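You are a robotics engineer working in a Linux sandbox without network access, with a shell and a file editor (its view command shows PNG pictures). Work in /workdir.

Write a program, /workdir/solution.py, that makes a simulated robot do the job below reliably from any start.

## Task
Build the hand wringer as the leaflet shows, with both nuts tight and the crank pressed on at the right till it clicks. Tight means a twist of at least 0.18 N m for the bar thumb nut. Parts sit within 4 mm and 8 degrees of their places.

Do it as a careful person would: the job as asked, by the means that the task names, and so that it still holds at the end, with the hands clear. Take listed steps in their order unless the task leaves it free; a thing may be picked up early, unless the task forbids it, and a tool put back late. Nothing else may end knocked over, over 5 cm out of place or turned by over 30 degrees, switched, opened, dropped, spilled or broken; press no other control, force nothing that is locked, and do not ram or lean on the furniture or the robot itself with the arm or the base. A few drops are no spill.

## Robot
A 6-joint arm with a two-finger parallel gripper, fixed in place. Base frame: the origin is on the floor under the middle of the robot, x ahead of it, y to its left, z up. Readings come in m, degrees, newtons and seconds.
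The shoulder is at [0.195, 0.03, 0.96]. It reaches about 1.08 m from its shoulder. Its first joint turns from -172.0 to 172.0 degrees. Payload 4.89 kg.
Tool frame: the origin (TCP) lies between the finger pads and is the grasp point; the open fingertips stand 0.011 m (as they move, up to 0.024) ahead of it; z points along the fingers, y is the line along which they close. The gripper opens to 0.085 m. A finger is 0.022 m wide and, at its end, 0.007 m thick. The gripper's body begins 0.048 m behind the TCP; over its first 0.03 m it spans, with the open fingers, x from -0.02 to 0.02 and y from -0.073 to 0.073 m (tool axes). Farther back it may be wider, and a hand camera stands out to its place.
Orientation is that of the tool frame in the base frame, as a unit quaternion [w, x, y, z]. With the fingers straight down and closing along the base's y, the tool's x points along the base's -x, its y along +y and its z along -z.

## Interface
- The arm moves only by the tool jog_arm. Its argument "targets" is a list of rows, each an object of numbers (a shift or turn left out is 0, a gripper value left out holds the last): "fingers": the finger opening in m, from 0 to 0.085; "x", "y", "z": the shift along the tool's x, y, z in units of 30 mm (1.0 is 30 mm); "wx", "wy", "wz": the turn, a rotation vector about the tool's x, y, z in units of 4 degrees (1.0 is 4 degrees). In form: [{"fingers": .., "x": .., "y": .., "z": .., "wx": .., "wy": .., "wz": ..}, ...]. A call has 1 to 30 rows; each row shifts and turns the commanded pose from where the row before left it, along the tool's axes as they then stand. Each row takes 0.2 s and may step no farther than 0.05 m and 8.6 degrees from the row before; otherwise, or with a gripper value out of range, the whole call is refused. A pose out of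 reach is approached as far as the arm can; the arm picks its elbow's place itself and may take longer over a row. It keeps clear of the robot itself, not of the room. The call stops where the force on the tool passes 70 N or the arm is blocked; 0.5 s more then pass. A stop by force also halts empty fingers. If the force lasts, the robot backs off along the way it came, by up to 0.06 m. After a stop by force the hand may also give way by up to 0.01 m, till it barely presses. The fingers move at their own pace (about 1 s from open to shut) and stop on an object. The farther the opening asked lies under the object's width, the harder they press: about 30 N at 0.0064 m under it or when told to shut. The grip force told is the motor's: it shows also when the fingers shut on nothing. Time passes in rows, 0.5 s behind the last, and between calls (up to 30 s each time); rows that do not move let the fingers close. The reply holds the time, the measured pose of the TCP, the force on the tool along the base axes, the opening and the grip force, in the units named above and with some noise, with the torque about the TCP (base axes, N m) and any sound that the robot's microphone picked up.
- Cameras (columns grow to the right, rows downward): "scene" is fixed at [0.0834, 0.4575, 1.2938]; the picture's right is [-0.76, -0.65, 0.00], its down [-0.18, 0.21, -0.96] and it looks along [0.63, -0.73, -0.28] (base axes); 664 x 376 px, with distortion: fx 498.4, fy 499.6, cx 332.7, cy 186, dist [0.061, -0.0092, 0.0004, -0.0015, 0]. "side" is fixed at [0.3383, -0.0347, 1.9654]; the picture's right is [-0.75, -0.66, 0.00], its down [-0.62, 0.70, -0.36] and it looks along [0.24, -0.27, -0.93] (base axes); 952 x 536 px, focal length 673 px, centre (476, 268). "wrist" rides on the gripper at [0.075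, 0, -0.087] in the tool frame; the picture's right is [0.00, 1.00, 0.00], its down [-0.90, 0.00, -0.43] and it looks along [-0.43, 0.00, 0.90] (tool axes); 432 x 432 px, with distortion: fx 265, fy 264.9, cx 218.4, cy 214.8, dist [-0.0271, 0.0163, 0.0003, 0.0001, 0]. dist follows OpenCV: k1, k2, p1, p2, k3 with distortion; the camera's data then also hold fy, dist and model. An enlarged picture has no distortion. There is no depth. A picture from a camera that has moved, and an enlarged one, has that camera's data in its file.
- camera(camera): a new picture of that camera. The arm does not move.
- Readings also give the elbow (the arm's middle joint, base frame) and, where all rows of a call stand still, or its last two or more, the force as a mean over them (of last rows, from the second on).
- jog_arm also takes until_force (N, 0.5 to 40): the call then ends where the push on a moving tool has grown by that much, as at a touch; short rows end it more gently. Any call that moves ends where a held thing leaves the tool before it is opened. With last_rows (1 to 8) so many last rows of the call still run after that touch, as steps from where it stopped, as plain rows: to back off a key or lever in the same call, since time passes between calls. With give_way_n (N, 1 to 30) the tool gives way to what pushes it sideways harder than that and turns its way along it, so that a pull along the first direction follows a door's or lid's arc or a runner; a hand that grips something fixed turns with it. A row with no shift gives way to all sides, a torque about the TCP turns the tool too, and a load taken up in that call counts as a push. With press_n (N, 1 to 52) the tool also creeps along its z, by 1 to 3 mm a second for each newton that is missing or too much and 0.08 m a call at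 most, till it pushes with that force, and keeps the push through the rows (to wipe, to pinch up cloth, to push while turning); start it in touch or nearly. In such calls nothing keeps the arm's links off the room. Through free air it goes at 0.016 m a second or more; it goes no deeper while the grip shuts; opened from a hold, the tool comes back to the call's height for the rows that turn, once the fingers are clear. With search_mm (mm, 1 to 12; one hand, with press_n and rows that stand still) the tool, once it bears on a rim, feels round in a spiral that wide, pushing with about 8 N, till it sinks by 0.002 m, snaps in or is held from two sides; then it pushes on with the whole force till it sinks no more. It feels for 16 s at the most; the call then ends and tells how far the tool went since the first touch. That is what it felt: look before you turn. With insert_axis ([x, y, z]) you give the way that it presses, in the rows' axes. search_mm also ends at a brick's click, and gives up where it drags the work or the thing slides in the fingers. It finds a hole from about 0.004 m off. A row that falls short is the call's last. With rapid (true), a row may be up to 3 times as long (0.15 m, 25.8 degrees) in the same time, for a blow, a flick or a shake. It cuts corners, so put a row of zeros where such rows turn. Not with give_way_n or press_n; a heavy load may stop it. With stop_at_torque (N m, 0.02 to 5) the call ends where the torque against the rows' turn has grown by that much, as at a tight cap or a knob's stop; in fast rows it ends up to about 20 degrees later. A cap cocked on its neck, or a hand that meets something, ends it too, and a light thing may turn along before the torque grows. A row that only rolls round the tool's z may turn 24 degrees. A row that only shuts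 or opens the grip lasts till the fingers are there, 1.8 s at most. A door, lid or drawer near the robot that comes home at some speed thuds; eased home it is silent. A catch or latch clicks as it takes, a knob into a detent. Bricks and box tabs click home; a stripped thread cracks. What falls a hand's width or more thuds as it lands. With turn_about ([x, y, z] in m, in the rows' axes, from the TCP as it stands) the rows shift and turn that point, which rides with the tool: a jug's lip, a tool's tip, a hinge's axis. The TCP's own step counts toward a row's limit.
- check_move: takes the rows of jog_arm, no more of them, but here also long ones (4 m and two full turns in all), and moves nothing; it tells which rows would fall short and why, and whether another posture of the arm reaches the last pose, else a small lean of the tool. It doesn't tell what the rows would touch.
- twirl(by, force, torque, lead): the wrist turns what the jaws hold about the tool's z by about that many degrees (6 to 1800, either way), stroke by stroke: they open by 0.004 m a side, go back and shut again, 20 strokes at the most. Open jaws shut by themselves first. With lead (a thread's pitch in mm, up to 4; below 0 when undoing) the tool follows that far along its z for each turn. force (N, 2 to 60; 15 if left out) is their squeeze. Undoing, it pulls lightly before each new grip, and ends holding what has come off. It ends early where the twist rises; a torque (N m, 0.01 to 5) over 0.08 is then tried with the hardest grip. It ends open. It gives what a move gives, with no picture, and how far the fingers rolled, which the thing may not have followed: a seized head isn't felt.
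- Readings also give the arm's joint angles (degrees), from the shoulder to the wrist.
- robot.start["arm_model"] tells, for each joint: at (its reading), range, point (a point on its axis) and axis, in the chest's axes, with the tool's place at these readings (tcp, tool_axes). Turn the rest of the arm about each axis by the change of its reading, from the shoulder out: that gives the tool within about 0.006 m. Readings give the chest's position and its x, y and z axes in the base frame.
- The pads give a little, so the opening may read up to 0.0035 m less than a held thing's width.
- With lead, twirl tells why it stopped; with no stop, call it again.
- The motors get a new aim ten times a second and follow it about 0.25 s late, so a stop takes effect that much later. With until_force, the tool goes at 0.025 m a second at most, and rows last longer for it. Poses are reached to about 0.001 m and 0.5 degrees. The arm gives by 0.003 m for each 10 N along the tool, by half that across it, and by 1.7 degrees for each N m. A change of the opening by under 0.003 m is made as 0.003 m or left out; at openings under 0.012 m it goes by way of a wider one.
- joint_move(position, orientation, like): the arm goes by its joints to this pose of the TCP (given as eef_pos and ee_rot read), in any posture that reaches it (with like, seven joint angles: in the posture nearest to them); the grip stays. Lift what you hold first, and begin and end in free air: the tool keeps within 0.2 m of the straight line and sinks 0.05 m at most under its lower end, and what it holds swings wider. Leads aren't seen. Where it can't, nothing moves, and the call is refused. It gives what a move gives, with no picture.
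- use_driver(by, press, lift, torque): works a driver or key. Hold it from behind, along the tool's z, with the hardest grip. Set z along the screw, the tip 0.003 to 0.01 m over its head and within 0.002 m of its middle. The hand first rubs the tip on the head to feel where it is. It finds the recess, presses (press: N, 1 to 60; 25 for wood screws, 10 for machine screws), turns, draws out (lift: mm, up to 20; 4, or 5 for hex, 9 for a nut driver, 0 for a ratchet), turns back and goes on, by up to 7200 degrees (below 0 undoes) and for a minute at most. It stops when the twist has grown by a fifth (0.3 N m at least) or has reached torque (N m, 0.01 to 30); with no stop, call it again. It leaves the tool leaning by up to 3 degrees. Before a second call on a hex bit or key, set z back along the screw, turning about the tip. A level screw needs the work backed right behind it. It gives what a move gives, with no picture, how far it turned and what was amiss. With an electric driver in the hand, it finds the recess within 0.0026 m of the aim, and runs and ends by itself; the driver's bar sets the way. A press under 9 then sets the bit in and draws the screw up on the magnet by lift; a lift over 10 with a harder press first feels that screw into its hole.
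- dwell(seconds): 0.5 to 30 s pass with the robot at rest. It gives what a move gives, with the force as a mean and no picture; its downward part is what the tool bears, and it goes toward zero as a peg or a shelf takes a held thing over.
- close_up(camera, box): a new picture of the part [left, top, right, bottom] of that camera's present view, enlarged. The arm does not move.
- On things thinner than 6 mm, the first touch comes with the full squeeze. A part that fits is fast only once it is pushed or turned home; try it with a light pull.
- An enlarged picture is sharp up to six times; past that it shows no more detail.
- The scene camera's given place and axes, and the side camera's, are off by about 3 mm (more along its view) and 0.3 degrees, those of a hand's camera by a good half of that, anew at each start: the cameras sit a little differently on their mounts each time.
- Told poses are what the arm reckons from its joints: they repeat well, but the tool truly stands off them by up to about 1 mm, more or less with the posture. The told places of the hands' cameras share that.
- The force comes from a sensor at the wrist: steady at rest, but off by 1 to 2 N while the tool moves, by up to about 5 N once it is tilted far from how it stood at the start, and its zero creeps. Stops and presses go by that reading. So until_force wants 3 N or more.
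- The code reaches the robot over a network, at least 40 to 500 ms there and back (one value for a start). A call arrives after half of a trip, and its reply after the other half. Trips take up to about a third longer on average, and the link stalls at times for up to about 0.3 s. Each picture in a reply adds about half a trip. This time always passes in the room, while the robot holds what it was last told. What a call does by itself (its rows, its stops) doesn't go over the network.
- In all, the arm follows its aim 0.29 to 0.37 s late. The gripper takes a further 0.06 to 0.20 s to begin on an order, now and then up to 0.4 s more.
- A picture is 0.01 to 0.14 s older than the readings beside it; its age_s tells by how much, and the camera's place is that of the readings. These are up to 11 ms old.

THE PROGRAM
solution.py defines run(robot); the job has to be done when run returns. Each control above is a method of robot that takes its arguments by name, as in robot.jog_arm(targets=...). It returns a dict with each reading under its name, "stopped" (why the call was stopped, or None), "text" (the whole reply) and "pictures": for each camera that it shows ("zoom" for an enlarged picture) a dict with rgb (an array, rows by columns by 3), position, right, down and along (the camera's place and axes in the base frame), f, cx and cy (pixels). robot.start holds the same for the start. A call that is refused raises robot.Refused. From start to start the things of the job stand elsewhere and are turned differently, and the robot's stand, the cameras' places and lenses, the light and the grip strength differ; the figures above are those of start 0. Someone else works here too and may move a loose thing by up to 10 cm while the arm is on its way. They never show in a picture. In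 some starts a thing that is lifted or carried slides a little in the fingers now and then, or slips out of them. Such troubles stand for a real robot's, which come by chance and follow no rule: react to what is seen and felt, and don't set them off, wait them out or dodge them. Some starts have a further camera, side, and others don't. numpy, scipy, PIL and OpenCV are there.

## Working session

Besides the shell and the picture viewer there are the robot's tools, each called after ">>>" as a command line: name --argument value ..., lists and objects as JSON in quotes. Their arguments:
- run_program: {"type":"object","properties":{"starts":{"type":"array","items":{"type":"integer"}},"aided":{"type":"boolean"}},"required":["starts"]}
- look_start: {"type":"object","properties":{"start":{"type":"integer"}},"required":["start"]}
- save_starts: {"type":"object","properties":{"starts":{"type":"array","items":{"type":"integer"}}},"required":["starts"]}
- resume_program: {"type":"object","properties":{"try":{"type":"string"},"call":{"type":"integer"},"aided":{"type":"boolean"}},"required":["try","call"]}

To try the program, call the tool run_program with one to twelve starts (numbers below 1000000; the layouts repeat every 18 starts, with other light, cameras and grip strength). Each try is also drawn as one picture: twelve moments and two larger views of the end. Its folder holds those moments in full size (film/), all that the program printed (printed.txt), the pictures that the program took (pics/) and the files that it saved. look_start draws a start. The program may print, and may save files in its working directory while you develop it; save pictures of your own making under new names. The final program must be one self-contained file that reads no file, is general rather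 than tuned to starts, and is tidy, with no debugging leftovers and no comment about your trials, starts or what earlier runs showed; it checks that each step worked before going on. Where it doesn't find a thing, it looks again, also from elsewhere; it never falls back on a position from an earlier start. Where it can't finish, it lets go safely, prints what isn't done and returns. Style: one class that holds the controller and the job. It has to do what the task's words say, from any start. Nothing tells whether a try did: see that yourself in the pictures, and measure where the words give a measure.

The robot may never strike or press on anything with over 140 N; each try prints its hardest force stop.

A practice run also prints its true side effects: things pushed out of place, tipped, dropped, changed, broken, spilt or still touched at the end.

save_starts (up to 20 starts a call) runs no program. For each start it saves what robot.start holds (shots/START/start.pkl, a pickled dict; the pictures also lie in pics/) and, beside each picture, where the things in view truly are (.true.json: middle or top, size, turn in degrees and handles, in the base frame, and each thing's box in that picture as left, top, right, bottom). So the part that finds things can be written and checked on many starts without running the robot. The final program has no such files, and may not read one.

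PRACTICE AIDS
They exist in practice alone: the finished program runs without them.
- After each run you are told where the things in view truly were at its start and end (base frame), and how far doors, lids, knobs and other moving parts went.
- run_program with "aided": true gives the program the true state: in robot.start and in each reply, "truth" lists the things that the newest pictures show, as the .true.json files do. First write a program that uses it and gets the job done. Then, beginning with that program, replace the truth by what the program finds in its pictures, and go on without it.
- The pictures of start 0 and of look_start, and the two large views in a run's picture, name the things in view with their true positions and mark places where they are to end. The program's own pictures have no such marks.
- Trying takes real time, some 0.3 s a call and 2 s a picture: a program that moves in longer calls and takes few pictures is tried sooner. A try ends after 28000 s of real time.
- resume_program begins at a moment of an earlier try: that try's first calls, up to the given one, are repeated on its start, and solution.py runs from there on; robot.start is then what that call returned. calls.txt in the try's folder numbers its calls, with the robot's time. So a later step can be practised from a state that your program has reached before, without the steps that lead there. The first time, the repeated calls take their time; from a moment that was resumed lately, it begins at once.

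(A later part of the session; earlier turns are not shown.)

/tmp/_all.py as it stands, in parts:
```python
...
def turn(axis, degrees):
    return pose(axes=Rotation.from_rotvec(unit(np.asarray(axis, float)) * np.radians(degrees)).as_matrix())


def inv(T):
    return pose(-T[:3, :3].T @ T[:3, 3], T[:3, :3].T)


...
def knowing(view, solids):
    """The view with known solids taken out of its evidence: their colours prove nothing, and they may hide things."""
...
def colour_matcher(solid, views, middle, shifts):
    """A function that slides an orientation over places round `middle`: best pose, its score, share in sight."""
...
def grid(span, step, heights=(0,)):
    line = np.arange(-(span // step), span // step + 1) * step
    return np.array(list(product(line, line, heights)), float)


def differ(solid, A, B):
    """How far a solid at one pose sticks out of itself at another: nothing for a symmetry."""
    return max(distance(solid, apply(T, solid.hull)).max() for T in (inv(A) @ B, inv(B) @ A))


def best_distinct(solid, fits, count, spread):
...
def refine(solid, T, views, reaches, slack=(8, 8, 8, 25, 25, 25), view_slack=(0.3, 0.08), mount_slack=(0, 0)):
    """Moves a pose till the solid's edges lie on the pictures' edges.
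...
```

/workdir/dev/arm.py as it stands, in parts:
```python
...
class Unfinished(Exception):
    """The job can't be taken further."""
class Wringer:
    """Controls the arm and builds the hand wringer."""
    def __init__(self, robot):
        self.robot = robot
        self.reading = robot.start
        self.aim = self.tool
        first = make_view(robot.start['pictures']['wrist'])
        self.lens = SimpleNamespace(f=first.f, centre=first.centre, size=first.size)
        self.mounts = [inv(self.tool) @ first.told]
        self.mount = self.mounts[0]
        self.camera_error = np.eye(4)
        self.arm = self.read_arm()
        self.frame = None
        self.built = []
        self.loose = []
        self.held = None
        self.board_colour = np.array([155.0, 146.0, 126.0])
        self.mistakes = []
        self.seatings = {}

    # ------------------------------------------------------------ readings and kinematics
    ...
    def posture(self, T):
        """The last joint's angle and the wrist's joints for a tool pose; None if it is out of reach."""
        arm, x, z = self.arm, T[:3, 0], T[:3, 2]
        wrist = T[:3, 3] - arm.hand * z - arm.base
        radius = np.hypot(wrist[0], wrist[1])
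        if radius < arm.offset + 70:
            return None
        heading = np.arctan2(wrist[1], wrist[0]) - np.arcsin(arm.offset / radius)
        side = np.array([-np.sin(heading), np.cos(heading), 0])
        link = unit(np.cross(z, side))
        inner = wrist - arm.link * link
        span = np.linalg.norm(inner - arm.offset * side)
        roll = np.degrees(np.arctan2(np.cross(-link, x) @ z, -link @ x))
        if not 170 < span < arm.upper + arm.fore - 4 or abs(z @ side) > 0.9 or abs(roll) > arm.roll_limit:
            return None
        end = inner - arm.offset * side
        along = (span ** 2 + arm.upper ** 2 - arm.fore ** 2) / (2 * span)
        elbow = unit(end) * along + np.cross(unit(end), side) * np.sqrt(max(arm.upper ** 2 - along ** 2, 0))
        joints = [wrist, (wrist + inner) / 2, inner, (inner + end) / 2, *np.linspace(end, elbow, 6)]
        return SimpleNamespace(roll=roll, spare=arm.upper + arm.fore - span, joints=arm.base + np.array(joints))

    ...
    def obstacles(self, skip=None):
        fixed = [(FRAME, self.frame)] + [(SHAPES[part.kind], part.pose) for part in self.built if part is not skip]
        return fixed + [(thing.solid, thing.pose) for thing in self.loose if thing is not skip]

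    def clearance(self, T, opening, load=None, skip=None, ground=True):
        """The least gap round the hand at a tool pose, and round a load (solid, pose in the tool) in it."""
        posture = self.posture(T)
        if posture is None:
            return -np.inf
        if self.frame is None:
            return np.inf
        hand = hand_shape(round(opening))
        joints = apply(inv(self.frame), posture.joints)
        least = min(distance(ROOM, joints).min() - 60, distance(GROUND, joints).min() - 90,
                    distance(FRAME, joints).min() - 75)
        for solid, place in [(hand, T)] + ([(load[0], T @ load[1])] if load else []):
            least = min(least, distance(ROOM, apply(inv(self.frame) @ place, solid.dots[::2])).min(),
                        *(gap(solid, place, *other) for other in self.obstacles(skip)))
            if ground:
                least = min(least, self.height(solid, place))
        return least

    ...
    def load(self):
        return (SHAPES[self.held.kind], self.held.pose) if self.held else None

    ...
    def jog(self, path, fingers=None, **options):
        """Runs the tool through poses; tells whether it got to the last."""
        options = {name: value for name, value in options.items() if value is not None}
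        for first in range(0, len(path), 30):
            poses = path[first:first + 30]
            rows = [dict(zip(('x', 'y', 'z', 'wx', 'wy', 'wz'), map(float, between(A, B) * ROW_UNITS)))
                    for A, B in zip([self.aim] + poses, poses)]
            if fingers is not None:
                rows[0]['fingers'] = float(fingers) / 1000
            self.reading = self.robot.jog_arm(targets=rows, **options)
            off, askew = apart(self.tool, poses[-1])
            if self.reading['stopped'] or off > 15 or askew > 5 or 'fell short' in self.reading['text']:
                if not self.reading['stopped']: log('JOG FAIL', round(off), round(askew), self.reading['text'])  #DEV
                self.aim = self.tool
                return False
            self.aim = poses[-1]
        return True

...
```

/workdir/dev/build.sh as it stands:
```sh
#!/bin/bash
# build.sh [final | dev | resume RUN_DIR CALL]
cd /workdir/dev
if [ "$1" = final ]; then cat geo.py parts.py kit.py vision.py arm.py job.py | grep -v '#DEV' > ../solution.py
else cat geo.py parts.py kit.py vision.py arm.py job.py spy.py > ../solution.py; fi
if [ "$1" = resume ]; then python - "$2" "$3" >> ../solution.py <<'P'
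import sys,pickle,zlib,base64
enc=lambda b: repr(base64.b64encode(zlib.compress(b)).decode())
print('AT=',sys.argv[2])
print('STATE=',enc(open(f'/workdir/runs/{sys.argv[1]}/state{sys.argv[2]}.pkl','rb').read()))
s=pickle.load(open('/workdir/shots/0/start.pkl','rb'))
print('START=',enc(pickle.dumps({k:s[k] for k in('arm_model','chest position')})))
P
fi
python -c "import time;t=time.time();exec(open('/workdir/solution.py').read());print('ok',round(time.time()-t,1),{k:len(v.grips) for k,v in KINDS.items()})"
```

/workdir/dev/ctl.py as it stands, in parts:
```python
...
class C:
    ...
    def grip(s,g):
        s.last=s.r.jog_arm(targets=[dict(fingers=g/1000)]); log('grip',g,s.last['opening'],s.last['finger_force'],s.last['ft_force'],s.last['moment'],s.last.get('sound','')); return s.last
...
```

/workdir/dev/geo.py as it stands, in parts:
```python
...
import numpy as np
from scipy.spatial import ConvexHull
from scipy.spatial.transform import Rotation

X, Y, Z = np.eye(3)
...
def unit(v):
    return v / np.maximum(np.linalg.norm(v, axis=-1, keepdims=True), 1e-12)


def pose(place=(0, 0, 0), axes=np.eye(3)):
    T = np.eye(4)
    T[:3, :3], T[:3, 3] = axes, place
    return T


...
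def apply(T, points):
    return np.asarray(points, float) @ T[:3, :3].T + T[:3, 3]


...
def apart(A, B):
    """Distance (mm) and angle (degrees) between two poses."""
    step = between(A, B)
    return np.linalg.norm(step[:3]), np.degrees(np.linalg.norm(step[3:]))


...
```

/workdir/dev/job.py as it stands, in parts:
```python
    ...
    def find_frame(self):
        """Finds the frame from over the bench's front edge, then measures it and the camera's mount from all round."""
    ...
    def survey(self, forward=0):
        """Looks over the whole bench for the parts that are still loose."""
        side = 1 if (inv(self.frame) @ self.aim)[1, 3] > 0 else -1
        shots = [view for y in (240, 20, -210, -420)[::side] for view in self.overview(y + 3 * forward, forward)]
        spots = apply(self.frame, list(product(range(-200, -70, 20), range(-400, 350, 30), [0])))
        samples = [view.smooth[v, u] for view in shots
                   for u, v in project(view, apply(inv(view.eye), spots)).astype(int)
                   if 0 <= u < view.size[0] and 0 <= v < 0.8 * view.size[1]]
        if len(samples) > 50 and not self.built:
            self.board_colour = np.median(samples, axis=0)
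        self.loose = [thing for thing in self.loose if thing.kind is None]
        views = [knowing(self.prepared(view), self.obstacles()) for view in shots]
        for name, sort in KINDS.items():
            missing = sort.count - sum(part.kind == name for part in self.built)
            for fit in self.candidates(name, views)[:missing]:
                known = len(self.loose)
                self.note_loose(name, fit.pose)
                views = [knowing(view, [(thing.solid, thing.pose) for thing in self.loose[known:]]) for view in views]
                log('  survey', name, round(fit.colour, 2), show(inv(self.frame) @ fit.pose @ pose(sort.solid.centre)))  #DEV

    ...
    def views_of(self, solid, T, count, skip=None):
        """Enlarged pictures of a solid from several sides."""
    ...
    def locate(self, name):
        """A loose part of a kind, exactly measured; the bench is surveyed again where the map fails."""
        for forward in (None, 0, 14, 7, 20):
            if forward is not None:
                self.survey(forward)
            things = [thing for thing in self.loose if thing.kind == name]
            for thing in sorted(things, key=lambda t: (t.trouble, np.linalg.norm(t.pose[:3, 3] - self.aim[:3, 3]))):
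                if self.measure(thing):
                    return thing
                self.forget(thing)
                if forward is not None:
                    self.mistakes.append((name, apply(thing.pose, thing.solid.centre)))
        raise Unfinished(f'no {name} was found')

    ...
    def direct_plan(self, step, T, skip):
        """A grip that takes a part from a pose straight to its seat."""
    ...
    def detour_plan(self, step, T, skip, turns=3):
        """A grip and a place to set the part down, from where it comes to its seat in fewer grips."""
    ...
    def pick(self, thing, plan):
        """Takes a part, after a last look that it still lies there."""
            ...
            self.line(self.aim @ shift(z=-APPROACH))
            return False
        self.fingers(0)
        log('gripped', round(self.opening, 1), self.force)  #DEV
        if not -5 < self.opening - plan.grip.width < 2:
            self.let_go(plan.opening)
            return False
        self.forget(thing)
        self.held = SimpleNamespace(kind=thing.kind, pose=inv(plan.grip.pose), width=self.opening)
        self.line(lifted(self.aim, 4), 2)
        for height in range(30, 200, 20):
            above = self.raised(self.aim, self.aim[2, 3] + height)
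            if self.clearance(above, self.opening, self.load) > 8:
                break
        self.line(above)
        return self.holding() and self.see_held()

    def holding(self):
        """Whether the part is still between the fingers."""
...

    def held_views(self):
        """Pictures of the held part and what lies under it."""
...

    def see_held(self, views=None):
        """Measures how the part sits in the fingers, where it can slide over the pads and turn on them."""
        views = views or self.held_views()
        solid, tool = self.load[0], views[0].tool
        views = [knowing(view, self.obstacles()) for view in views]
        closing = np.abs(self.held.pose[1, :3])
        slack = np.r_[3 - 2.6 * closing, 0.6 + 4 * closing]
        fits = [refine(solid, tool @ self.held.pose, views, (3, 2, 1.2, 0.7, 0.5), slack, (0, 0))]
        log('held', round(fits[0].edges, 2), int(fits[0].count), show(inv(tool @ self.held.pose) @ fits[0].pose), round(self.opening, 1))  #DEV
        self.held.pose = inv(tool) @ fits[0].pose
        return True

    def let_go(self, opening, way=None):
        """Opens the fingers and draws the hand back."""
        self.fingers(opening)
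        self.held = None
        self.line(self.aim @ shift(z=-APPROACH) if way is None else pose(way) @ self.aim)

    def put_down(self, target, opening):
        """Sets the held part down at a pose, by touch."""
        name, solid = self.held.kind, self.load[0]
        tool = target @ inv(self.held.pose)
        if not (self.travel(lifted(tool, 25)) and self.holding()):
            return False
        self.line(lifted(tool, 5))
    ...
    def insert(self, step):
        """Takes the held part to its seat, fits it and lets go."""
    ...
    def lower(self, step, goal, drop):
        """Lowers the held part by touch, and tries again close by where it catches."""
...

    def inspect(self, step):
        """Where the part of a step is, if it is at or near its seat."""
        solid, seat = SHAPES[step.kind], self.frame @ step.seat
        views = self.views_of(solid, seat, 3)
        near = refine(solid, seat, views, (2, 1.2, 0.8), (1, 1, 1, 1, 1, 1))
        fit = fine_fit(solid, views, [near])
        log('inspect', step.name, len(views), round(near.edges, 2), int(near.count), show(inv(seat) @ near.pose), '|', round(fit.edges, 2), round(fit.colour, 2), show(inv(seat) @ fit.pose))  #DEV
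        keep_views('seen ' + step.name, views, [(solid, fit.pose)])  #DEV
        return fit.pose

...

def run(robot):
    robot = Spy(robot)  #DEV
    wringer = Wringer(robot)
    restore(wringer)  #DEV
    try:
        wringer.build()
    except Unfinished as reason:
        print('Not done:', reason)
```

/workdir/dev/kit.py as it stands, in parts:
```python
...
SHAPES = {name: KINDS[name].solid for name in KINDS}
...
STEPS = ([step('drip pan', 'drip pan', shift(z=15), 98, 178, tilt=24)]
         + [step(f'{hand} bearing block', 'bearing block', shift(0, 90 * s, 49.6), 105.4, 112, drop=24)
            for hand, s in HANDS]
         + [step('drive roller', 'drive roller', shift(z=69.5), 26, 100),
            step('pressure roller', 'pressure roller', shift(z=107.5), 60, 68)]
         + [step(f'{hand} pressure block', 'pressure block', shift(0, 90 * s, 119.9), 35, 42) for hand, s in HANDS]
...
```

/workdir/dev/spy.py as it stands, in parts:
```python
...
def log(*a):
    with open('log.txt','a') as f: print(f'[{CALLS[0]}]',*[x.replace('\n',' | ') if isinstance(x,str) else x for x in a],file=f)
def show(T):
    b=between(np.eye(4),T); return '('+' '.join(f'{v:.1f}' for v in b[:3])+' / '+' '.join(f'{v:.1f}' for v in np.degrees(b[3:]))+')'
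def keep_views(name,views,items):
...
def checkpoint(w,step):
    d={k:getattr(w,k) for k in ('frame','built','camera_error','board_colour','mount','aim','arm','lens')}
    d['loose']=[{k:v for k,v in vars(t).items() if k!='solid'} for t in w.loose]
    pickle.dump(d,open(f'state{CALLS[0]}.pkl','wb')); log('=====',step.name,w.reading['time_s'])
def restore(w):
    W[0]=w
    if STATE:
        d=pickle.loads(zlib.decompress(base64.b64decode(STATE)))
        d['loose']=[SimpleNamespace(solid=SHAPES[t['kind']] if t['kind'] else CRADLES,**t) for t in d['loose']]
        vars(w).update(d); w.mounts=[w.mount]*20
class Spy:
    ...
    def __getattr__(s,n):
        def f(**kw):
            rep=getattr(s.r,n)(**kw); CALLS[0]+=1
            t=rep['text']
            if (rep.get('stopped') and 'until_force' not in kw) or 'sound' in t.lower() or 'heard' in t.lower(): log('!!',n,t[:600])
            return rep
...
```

View /workdir/my/a.png

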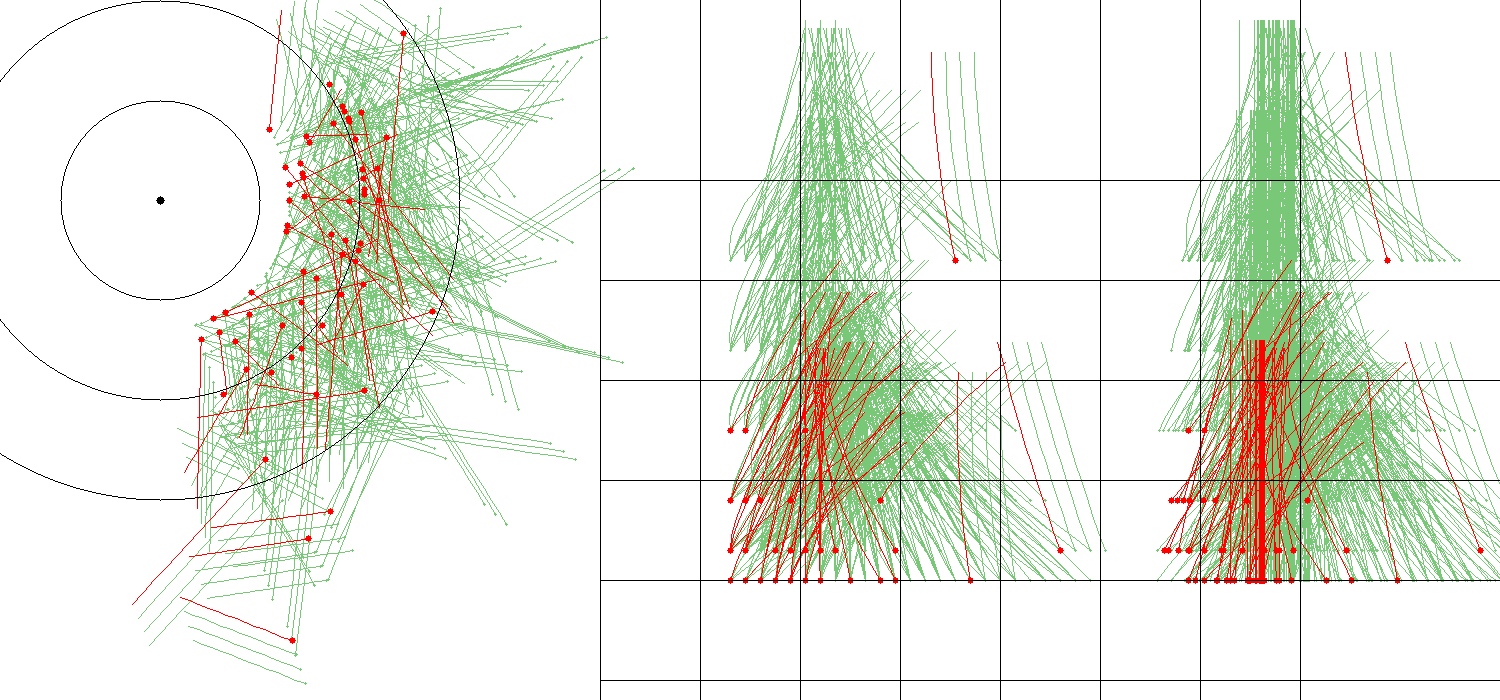

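```bash
cd /workdir/dev; cat > b3.py <<'E'
import pickle,re,collections
src=''.join(open(f).read() for f in 'geo.py parts.py kit.py vision.py arm.py job.py spy.py'.split()); exec(src)
s=pickle.load(open('../shots/5/start.pkl','rb'))
w=Wringer(SimpleNamespace(start=s)); arm=w.arm
data=pickle.load(open('body.pkl','rb'))
extra=pose((315.5,-116.5,957.7),Rotation.from_quat([-0.187,0.916,0.123,0.333]).as_matrix())
data.append((extra,True,'x'))
def seg(p,a,b):
    t=np.clip((p-a)@(b-a)/((b-a)@(b-a)),0,1); return np.linalg.norm(p-a-t[:,None]*(b-a),axis=1).min()
rows=[]
for T,bad,t in data:
    x,z=T[:3,0],T[:3,2]
    wrist = T[:3, 3] - arm.hand * z - arm.base
    radius = np.hypot(wrist[0], wrist[1])
    heading = np.arctan2(wrist[1], wrist[0]) - np.arcsin(arm.offset / radius)
    side = np.array([-np.sin(heading), np.cos(heading), 0])
    link = unit(np.cross(z, side)); inner = wrist - arm.link * link
    end = inner - arm.offset * side; span=np.linalg.norm(end)
    along = (span ** 2 + arm.upper ** 2 - arm.fore ** 2) / (2 * span)
    elbow = unit(end) * along + np.cross(unit(end), side) * np.sqrt(max(arm.upper ** 2 - along ** 2, 0))
    hand=apply(T,np.outer(np.linspace(-20,-242,13),Z))-arm.base; cam=apply(T,[[85,0,-95]])-arm.base
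    f=dict(span=span,hu=seg(hand,138*side,elbow+138*side),wu=seg(np.linspace(wrist,inner,5),138*side,elbow+138*side),cu=seg(cam,138*side,elbow+138*side),hf=seg(hand,elbow,end),cf=seg(cam,elbow,end),hb=seg(hand,-300*Z,0*Z),zs=z@side)
    rows.append((bad,f))
for bad,f in sorted(rows,key=lambda r:r[1]['hu']):
    if bad: print({k:round(float(v),2 if k=='zs' else None) for k,v in f.items()})
ok=[f for b,f in rows if not b]
print({k:np.round(np.sort([f[k] for f in ok])[[0,3,10,30]]).tolist() for k in ok[0]})
E
python b3.py | tr -d "'" | cut -c1-300
```

```text
{span: 253, hu: 96, wu: 229, cu: 88, hf: 167, cf: 206, hb: 216, zs: 0.33}
{span: 324, hu: 98, wu: 284, cu: 162, hf: 167, cf: 167, hb: 171, zs: 0.03}
{span: 357, hu: 99, wu: 307, cu: 164, hf: 167, cf: 187, hb: 181, zs: 0.03}
{span: 302, hu: 101, wu: 268, cu: 213, hf: 167, cf: 252, hb: 156, zs: -0.06}
{span: 229, hu: 101, wu: 209, cu: 199, hf: 167, cf: 266, hb: 178, zs: 0.09}
{span: 289, hu: 102, wu: 258, cu: 126, hf: 166, cf: 209, hb: 142, zs: -0.13}
{span: 362, hu: 103, wu: 311, cu: 202, hf: 167, cf: 217, hb: 171, zs: -0.05}
{span: 262, hu: 104, wu: 236, cu: 213, hf: 167, cf: 269, hb: 179, zs: 0.06}
{span: 323, hu: 105, wu: 284, cu: 165, hf: 167, cf: 191, hb: 197, zs: 0.16}
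{span: 261, hu: 107, wu: 236, cu: 114, hf: 167, cf: 226, hb: 153, zs: -0.09}
{span: 272, hu: 108, wu: 245, cu: 126, hf: 167, cf: 177, hb: 155, zs: -0.05}
{span: 265, hu: 109, wu: 239, cu: 134, hf: 167, cf: 189, hb: 194, zs: 0.17}
{span: 234, hu: 111, wu: 214, cu: 113, hf: 166, cf: 163, hb: 150, zs: -0.12}
{span: 264, hu: 116, wu: 239, cu: 125, hf: 167, cf: 229, hb: 182, zs: 0.06}
{span: 231, hu: 118, wu: 211, cu: 91, hf: 167, cf: 224, hb: 225, zs: 0.35}
{span: 357, hu: 121, wu: 307, cu: 173, hf: 167, cf: 255, hb: 228, zs: 0.27}
{span: 301, hu: 124, wu: 268, cu: 231, hf: 165, cf: 178, hb: 144, zs: -0.2}
{span: 270, hu: 127, wu: 243, cu: 220, hf: 167, cf: 245, hb: 196, zs: 0.11}
{span: 212, hu: 129, wu: 195, cu: 117, hf: 167, cf: 160, hb: 165, zs: -0.1}
{span: 275, hu: 130, wu: 247, cu: 181, hf: 167, cf: 185, hb: 195, zs: 0.06}
{span: 217, hu: 132, wu: 198, cu: 139, hf: 167, cf: 177, hb: 192, zs: 0.05}
{span: 186, hu: 137, wu: 171, cu: 139, hf: 167, cf: 268, hb: 234, zs: 0.56}
{span: 304, hu: 138, wu: 270, cu: 178, hf: 167, cf: 251, hb: 211, zs: 0.13}
{span: 266, hu: 140, wu: 240, cu: 164, hf: 165, cf: 146, hb: 155, zs: -0.22}
{span: 252, hu: 143, wu: 229, cu: 174, hf: 167, cf: 192, hb: 209, zs: 0.12}
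{span: 210, hu: 145, wu: 192, cu: 143, hf: 167, cf: 194, hb: 219, zs: 0.17}
{span: 242, hu: 145, wu: 220, cu: 214, hf: 167, cf: 234, hb: 220, zs: 0.15}
{span: 297, hu: 145, wu: 265, cu: 143, hf: 163, cf: 229, hb: 145, zs: -0.3}
{span: 334, hu: 146, wu: 292, cu: 180, hf: 165, cf: 159, hb: 162, zs: -0.21}
{span: 211, hu: 146, wu: 194, cu: 174, hf: 167, cf: 209, hb: 220, zs: 0.17}
{span: 220, hu: 148, wu: 202, cu: 163, hf: 167, cf: 272, hb: 180, zs: -0.09}
{span: 248, hu: 149, wu: 225, cu: 169, hf: 161, cf: 131, hb: 139, zs: -0.34}
{span: 206, hu: 149, wu: 189, cu: 88, hf: 165, cf: 179, hb: 165, zs: -0.2}
{span: 196, hu: 154, wu: 180, cu: 209, hf: 164, cf: 166, hb: 164, zs: -0.24}
{span: 190, hu: 155, wu: 175, cu: 176, hf: 167, cf: 181, hb: 205, zs: 0.0}
{span: 190, hu: 155, wu: 175, cu: 177, hf: 167, cf: 182, hb: 205, zs: 0.0}
{span: 190, hu: 155, wu: 175, cu: 87, hf: 167, cf: 221, hb: 205, zs: 0.0}
{span: 190, hu: 155, wu: 175, cu: 78, hf: 167, cf: 204, hb: 205, zs: 0.0}
{span: 190, hu: 155, wu: 175, cu: 78, hf: 167, cf: 201, hb: 205, zs: 0.0}
{span: 190, hu: 155, wu: 175, cu: 207, hf: 167, cf: 205, hb: 205, zs: 0.0}
{span: 190, hu: 155, wu: 175, cu: 84, hf: 167, cf: 186, hb: 205, zs: 0.0}
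{span: 190, hu: 155, wu: 175, cu: 164, hf: 167, cf: 175, hb: 205, zs: 0.0}
{span: 190, hu: 155, wu: 175, cu: 152, hf: 167, cf: 270, hb: 205, zs: 0.0}
{span: 190, hu: 155, wu: 175, cu: 154, hf: 167, cf: 270, hb: 205, zs: 0.0}
{span: 190, hu: 155, wu: 175, cu: 80, hf: 167, cf: 194, hb: 205, zs: 0.0}
{span: 190, hu: 155, wu: 175, cu: 78, hf: 167, cf: 202, hb: 205, zs: 0.0}
{span: 190, hu: 155, wu: 175, cu: 154, hf: 167, cf: 172, hb: 205, zs: 0.0}
{span: 190, hu: 155, wu: 175, cu: 97, hf: 167, cf: 232, hb: 205, zs: 0.0}
{span: 190, hu: 155, wu: 175, cu: 207, hf: 167, cf: 205, hb: 205, zs: 0.0}
{span: 190, hu: 155, wu: 175, cu: 168, hf: 167, cf: 177, hb: 205, zs: 0.0}
{span: 219, hu: 155, wu: 201, cu: 196, hf: 167, cf: 188, hb: 205, zs: 0.0}
{span: 248, hu: 155, wu: 225, cu: 162, hf: 167, cf: 269, hb: 260, zs: 0.54}
{span: 211, hu: 157, wu: 193, cu: 78, hf: 167, cf: 237, hb: 253, zs: 0.6}
{span: 185, hu: 161, wu: 170, cu: 89, hf: 167, cf: 228, hb: 234, zs: 0.26}
{span: 197, hu: 164, wu: 181, cu: 131, hf: 157, cf: 241, hb: 136, zs: -0.44}
{span: 269, hu: 171, wu: 242, cu: 260, hf: 156, cf: 144, hb: 141, zs: -0.44}
{span: 170, hu: 172, wu: 157, cu: 99, hf: 167, cf: 224, hb: 249, zs: 0.5}
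{span: 189, hu: 183, wu: 174, cu: 261, hf: 141, cf: 137, hb: 132, zs: -0.67}
{span: 201, hu: 186, wu: 185, cu: 134, hf: 142, cf: 217, hb: 133, zs: -0.66}
{span: 403, hu: 220, wu: 336, cu: 225, hf: 167, cf: 213, hb: 289, zs: 0.27}
{span: 293, hu: 302, wu: 261, cu: 302, hf: 167, cf: 238, hb: 361, zs: 0.45}
{span: 533, hu: 364, wu: 387, cu: 321, hf: 167, cf: 224, hb: 448, zs: 0.46}
{span: 325, hu: 385, wu: 285, cu: 400, hf: 167, cf: 247, hb: 430, zs: 0.5}
{span: [170.0, 172.0, 175.0, 181.0], hu: [109.0, 113.0, 121.0, 136.0], wu: [157.0, 158.0, 161.0, 167.0], cu: [95.0, 96.0, 101.0, 115.0], hf: [126.0, 126.0, 131.0, 142.0], cf: [59.0, 66.0, 97.0, 113.0], hb: [134.0, 138.0, 143.0, 156.0], zs: [-1.0, -1.0, -1.0, -1.0]}
```

```bash
cd /workdir/dev; python - <<'E'
s=open('arm.py').read()
s=s.replace("""        if radius < arm.offset + 70:
            return None
""","""        if radius < arm.offset + 70 or wrist[0] < 60:
            return None
""")
s=s.replace("""        joints = [wrist,""","""        if radius < 450:
            hand = wrist + np.outer((0, 60, 120, 170, 220), z)
            upper_arm = arm.offset * side + np.outer((0, 0.15, 0.3, 0.5, 0.75), elbow)
            if min(cdist(hand, upper_arm).min() - 180, cdist(hand, [0 * Z, -80 * Z]).min() - 230) < 0:
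                return None
        joints = [wrist,""")
s=s.replace("""        self.mistakes = []
""","""        self.mistakes = []
        self.unreached = []
""")
s=s.replace("""        if posture is None:
            return -np.inf
""","""        if posture is None or any(np.less(apart(T, other), (25, 12)).all() for other in self.unreached):
            return -np.inf
""")
s=s.replace("""            if self.reading['stopped'] or off > 15 or askew > 5 or 'fell short' in self.reading['text']:
""","""            beyond = 'out of reach' in self.reading['text']
            if beyond and (off > 3 or askew > 2):
                self.unreached.append(poses[-1])
            if self.reading['stopped'] or off > (3 if beyond else 15) or askew > (2 if beyond else 5):
""")
open('arm.py','w').write(s)
s=open('geo.py').read()
s=s.replace("from scipy.spatial import ConvexHull\n","from scipy.spatial import ConvexHull\nfrom scipy.spatial.distance import cdist\n")
open('geo.py','w').write(s)
E
./build.sh resume 010_start41 102
```

```text
ok 1.7 {'pressure roller': 120, 'drive roller': 120, 'top bar': 384, 'drip pan': 420, 'crank': 5536, 'pressure block': 3772, 'bearing block': 3764, 'thumb nut': 3960}
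```

>>> resume_program --try "010_start41" --call 102

```text
start 41: the program ran to its end; ended at 237 s after 17 calls; force stops 0; side effects: none; picture: runs/012_start41/film.png
truly, at the start (base frame, m): drip pan middle [0.539, -0.444, 0.901], turned 4.0 degrees; bearing block middle [0.35, -0.098, 0.905], turned 122.0 degrees; pressure block middle [0.53, -0.09, 0.909], turned -95.0 degrees; bearing block middle [0.441, -0.132, 0.905], turned 36.0 degrees; pressure block middle [0.6, -0.09, 0.909], turned -5.0 degrees; drive roller middle [0.49, 0.07, 0.915], turned -90.0 degrees; pressure roller middle [0.49, -0.01, 0.915], turned -90.0 degrees; top bar middle [0.444, -0.679, 0.905], turned -167.0 degrees; bar thumb nut middle [0.474, -0.542, 0.899], turned -89.0 degrees; bar thumb nut middle [0.631, -0.596, 0.899], turned 29.0 degrees; wringer crank middle [0.382, -0.494, 0.903], turned 17.0 degrees; hand wringer leaflet middle [0.75, -0.07, 1.013], turned -90.0 degrees
truly, at the end (base frame, m): drip pan middle [0.55, -0.249, 0.916], turned -90.0 degrees; bearing block middle [0.476, -0.201, 0.911], turned 16.0 degrees; pressure block middle [0.53, -0.09, 0.909], turned -95.0 degrees; bearing block middle [0.55, -0.16, 0.955], turned 90.0 degrees; pressure block middle [0.6, -0.09, 0.909], turned -5.0 degrees; drive roller middle [0.49, 0.07, 0.915], turned -90.0 degrees; pressure roller middle [0.49, -0.01, 0.915], turned -90.0 degrees; top bar middle [0.444, -0.679, 0.905], turned -167.0 degrees; bar thumb nut middle [0.474, -0.542, 0.899], turned -89.0 degrees; bar thumb nut middle [0.631, -0.596, 0.899], turned 29.0 degrees; wringer crank middle [0.382, -0.494, 0.903], turned 16.0 degrees; wringer frame middle [0.55, -0.25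, 0.98], turned -90.0 degrees; hand wringer work board middle [0.49, -0.28, 0.896], turned -90.0 degrees; hand wringer leaflet middle [0.75, -0.07, 1.013], turned -90.0 degrees
truly, parts that move: token counter switch turns from 0 (shut) to 40 (open) degrees: -0 at the start, -0 to -0 on the way, -0 at the end; counter zero key slides from 0 (shut) to 3 (open) mm: -0 at the start, -0 to -0 on the way, -0 at the end; token counter weighing pan slides from -2 (shut) to 24 (open) mm: 0 at the start, 0 to 0 on the way, 0 at the end
Not done: stuck
```

```bash
cd /workdir; cut -c1-400 runs/012_start41/log.txt; cat runs/012_start41/calls.txt | tail -20 | cut -c1-200
```

```text
[104] ===== right bearing block 196.8
[108] NO ROUTE (-248.2 322.7 171.6 / 26.9 162.9 -3.4) (-291.2 65.2 124.4 / 26.9 162.9 -3.4) [15.0, 15.0]
[110] measure bearing block 3 0.83 0.92 (-199.7 152.3 0.3 / -0.1 -0.1 32.4) 0.3
[110] plan False 208.1
[112] last look 0.96 222 (0.7 -0.1 0.3 / 0.1 -0.1 0.0) grip (19.1 0.0 26.8 / -0.0 -135.0 -0.0) 37
[115] gripped 23.2 [-1.7  0.  -0.6]
[118] held 0.91 165 (-0.0 -0.2 0.6 / -0.1 0.2 -0.0) 23.2
[119] !! jog_arm time_s: 236.5 | eef_pos: [0.4641, -0.2395, 1.0411] | ee_rot: [0.152, 0.731, 0.665, 0.009] | ft_force: [-0.3, -0.3, -0.9] | moment: [0.03, -0.08, 0.03] | opening: 0.0 | finger_force: 29.1 | joint angles: [-47.8, -11.9, 0.0, 121.9, 127.6, 88.9, 47.7] | elbow: [0.006, 0.0701, 1.3759] | joints allow a turn about the tool's z of: [120.0, -220.0] | chest position: [-0.0, 0.0, 0.9601] | 
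100 190.9 s close_up
101 194.4 s jog_arm
102 194.7 s close_up
103 195.3 s camera
104 196.8 s dwell
105 200.2 s jog_arm
106 200.5 s close_up
107 203.4 s jog_arm
108 203.8 s close_up
109 208.1 s jog_arm
110 208.4 s close_up
111 222.3 s jog_arm
112 222.7 s close_up
113 224.1 s jog_arm
114 226.7 s jog_arm
115 228.3 s jog_arm
116 229.8 s jog_arm
117 231.0 s jog_arm
118 231.4 s close_up
119 236.5 s jog_arm
```

View /workdir/runs/012_start41/film.png

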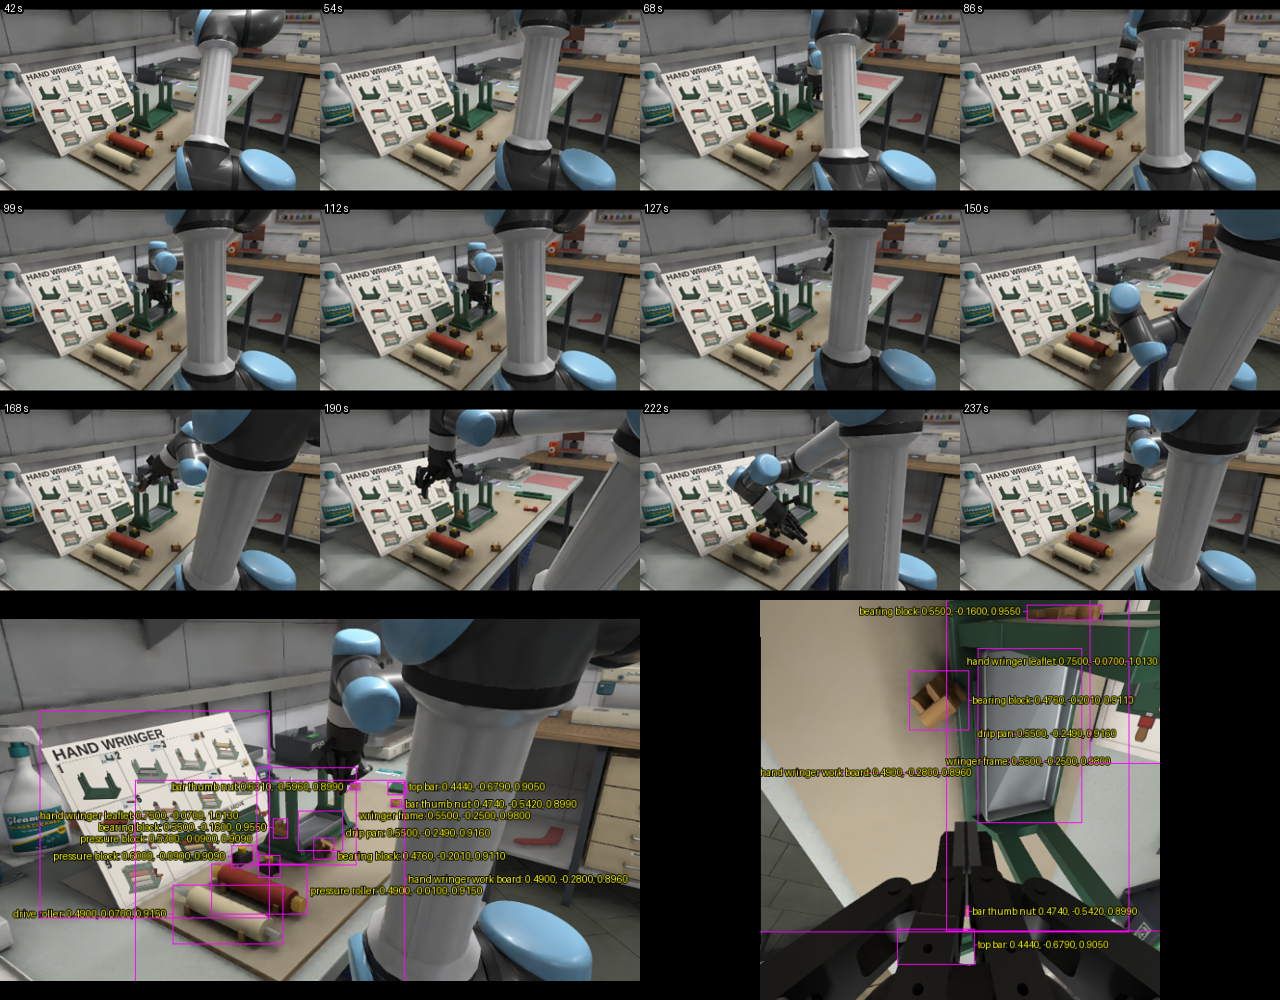

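```bash
cd /workdir; tail -1 runs/012_start41/log.txt | cut -c380-; cat runs/012_start41/printed.txt; ls runs/012_start41/pics
```

```text
-0.0, 0.0, 0.9601] | chest axes: [[1.0, 0.0, 0.0], [0.0, 1.0, 0.0], [0.0, 0.0, 1.0]] | heard: thud | stopped in row 19: the held thing left the tool; the commanded pose is now the measured one
Not done: stuck
128_zoom.json
128_zoom.png
129_wrist.json
129_wrist.png
132_zoom.json
132_zoom.png
135_zoom.json
135_zoom.png
137_zoom.json
137_zoom.png
140_zoom.json
140_zoom.png
146_zoom.json
146_zoom.png
```

```bash
cd /workdir/dev; python - <<'E'
s=open('job.py').read()
a=s.index("    def see_held("); b=s.index("    def let_go(")
s=s[:a]+'''    def see_held(self, views=None):
        """Measures how the part sits in the fingers, where it may have slid over the pads or turned on them."""
        views = views or self.held_views()
        solid, tool = self.load[0], views[0].tool
        views = [knowing(view, self.obstacles()) for view in views]
        closing = np.abs(self.held.pose[1, :3])
        slack = np.r_[3 - 2.6 * closing, 0.6 + 4 * closing]
        fits = [refine(solid, tool @ self.held.pose, views, (3, 2, 1.2, 0.7, 0.5), slack, (0, 0))]
        if fits[0].edges < self.held.edges - 0.05:
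            slides = grid(13.5, 1.5)[:, (0, 2, 1)] @ tool[:3, :3].T
            match = colour_matcher(solid, views, apply(tool @ self.held.pose, solid.centre), slides)
            rough = [match((tool @ turn(Y, angle * min(1, 40 / solid.radius)) @ self.held.pose)[:3, :3])
                     for angle in range(-35, 36, 7)]
            fits += [refine(solid, fit.pose, views, (4, 3, 2, 1.2, 0.7, 0.5), 1.5 * slack, (0, 0))
                     for fit in best_distinct(solid, rough, 4, 1.5)]
        fit = max(fits, key=lambda f: f.edges * min(1, 1.3 * f.count / (fits[0].count + 1)) + 0.06 * (f is fits[0]))
        log('held', [round(float(f.edges), 2) for f in fits], int(fit.count), show(inv(tool @ self.held.pose) @ fit.pose), round(self.opening, 1))  #DEV
        keep_views('held ' + self.held.kind, views, [(solid, fit.pose)]) if self.held.edges > 1 or len(fits) > 1 else 0  #DEV
        if fit.edges < 0.45:
            return False
        self.held.pose, self.held.edges = inv(tool) @ fit.pose, fit.edges
        return True

'''+s[b:]
s=s.replace("pose=inv(plan.grip.pose), width=self.opening)","pose=inv(plan.grip.pose), width=self.opening, edges=2)")
s=s.replace("""            self.held = None
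        return self.held is not None
""","""            self.held, self.stale = None, True
        return self.held is not None
""")
a=s.index("    def inspect("); b=s.index("def run(")
s=s[:a]+'''    def seated(self, step):
        """Whether pictures from several sides show the part of a step on its seat; enters it as built if so."""
        solid, seat = SHAPES[step.kind], self.frame @ step.seat
        views = self.views_of(solid, seat, 3)
        fit = refine(solid, seat, views, (2, 1.2, 0.8), (1, 1, 1, 1, 1, 1))
        colour = colour_matcher(solid, views, apply(fit.pose, solid.centre), grid(0, 1))(fit.pose[:3, :3]).colour
        log('inspect', step.name, len(views), round(fit.edges, 2), round(colour, 2), int(fit.count), show(inv(seat) @ fit.pose))  #DEV
        keep_views('seen ' + step.name, views, [(solid, fit.pose)])  #DEV
        return fit.edges > 0.5 and differ(solid, seat, fit.pose) < 3.5

    def do(self, step):
        """Fits the part of a step, and starts over where it is lost, is held badly or doesn't sit right."""
        for _ in range(12):
            thing = self.locate(step.kind)
            plan = self.direct_plan(step, thing.pose, thing) or self.detour_plan(step, thing.pose, thing)
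            log('plan', plan and plan.target is not None, self.reading['time_s'])  #DEV
            if not (plan and self.pick(thing, plan)):
                thing.trouble += 1
            elif plan.target is not None:
                self.put_down(plan.target, plan.opening)
            else:
                self.insert(step)
                if not self.holding() and self.seated(step):
                    self.built.append(SimpleNamespace(kind=step.kind, pose=self.frame @ step.seat))
                    return
            if self.holding():
                raise Unfinished('stuck')
        raise Unfinished(f'the {step.name} could not be fitted')

    def build(self):
        if self.frame is None:
            self.find_frame()
            self.survey()
        for step in STEPS[len(self.built):]:
            checkpoint(self, step)  #DEV
            self.do(step)


'''+s[b:]
s=s.replace("""        for forward in (None, 0, 14, 7, 20):
""","""        for forward in (None, 0, 14, 7, 20)[self.stale:]:
""")
s=s.replace("""        self.loose = [thing for thing in self.loose if thing.kind is None]
""","""        self.loose, self.stale = [thing for thing in self.loose if thing.kind is None], False
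""")
open('job.py','w').write(s)
s=open('arm.py').read()
s=s.replace("""        self.held = None
""","""        self.stale = False
        self.held = None
""")
open('arm.py','w').write(s)
s=open('build.sh').read()
s=s.replace('python - "$2" "$3" >>','python - "$2" "$3" "${4:-$3}" >>').replace("state{sys.argv[2]}","state{sys.argv[3]}").replace("RUN_DIR CALL]","RUN_DIR CALL [STATE_CALL]]")
open('build.sh','w').write(s)
s=open('spy.py').read()
s=s.replace("if (rep.get('stopped') and 'until_force' not in kw) or 'sound' in t.lower() or 'heard' in t.lower(): log('!!',n,t[:600])","if (rep.get('stopped') and 'until_force' not in kw) or 'heard' in t.lower(): log('!!',n,brief(rep))")
s=s.replace("def show(T)","""def brief(rep):
    return ' | '.join(l for l in rep['text'].split('\\n') if not l.startswith(('ee_rot','joint','elbow','chest','time_s')))[:500]
def show(T)""")
s=s.replace("'camera_error','board_colour','mount','aim','arm','lens')","'camera_error','board_colour','mount','arm','lens')")
s=s.replace("vars(w).update(d); w.mounts","d.pop('aim',0); vars(w).update(d); w.mounts")
open('spy.py','w').write(s)
s=open('job.py').read()
s=s.replace("self.reading['text'])  #DEV","brief(self.reading))  #DEV")
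open('job.py','w').write(s)
s=open('arm.py').read()
s=s.replace("self.reading['text'])  #DEV","brief(self.reading))  #DEV")
open('arm.py','w').write(s)
E
./build.sh resume 012_start41 119 104
```

```text
ok 1.8 {'pressure roller': 120, 'drive roller': 120, 'top bar': 384, 'drip pan': 420, 'crank': 5536, 'pressure block': 3772, 'bearing block': 3764, 'thumb nut': 3960}
```

>>> resume_program --try "012_start41" --call 119

```text
start 41: the program ran to its end; ended at 1339 s after 413 calls; force stops 0; side effects: none; picture: runs/013_start41/film.png
truly, at the start (base frame, m): drip pan middle [0.539, -0.444, 0.901], turned 4.0 degrees; bearing block middle [0.35, -0.098, 0.905], turned 122.0 degrees; pressure block middle [0.53, -0.09, 0.909], turned -95.0 degrees; bearing block middle [0.441, -0.132, 0.905], turned 36.0 degrees; pressure block middle [0.6, -0.09, 0.909], turned -5.0 degrees; drive roller middle [0.49, 0.07, 0.915], turned -90.0 degrees; pressure roller middle [0.49, -0.01, 0.915], turned -90.0 degrees; top bar middle [0.444, -0.679, 0.905], turned -167.0 degrees; bar thumb nut middle [0.474, -0.542, 0.899], turned -89.0 degrees; bar thumb nut middle [0.631, -0.596, 0.899], turned 29.0 degrees; wringer crank middle [0.382, -0.494, 0.903], turned 17.0 degrees; hand wringer leaflet middle [0.75, -0.07, 1.013], turned -90.0 degrees
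truly, at the end (base frame, m): drip pan middle [0.551, -0.249, 0.916], turned -90.0 degrees; bearing block middle [0.55, -0.339, 0.955], turned -90.0 degrees; pressure block middle [0.551, -0.34, 1.028], turned -90.0 degrees; bearing block middle [0.55, -0.159, 0.955], turned 90.0 degrees; pressure block middle [0.551, -0.159, 1.028], turned 90.0 degrees; drive roller middle [0.549, -0.236, 0.962], turned 0.0 degrees; pressure roller middle [0.551, -0.248, 0.999], turned -180.0 degrees; top bar middle [0.551, -0.25, 1.06], turned 90.0 degrees; bar thumb nut middle [0.527, -0.16, 1.065], turned 151.0 degrees; bar thumb nut middle [0.573, -0.34, 1.065], turned 22.0 degrees; wringer crank middle [0.551, -0.385, 0.926], turned -93.0 degrees; hand wringer leaflet middle [0.75, -0.07, 1.013], turned -90.0 degrees; wringer frame middle [0.55, -0.25, 0.98], turned -90.0 degrees
truly, parts that move: counter zero key slides from 0 (shut) to 3 (open) mm: -0 at the start, -0 to -0 on the way, -0 at the end; token counter switch turns from 0 (shut) to 40 (open) degrees: -0 at the start, -0 to -0 on the way, -0 at the end; ticket printer switch turns from 0 (shut) to 40 (open) degrees: 40 at the start, 40 to 40 on the way, 40 at the end; token counter weighing pan slides from -2 (shut) to 24 (open) mm: 0 at the start, 0 to 0 on the way, 0 at the end; print key slides from 0 (shut) to 3 (open) mm: -0 at the start, -0 to -0 on the way, -0 at the end
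Not done: no crank was found
```

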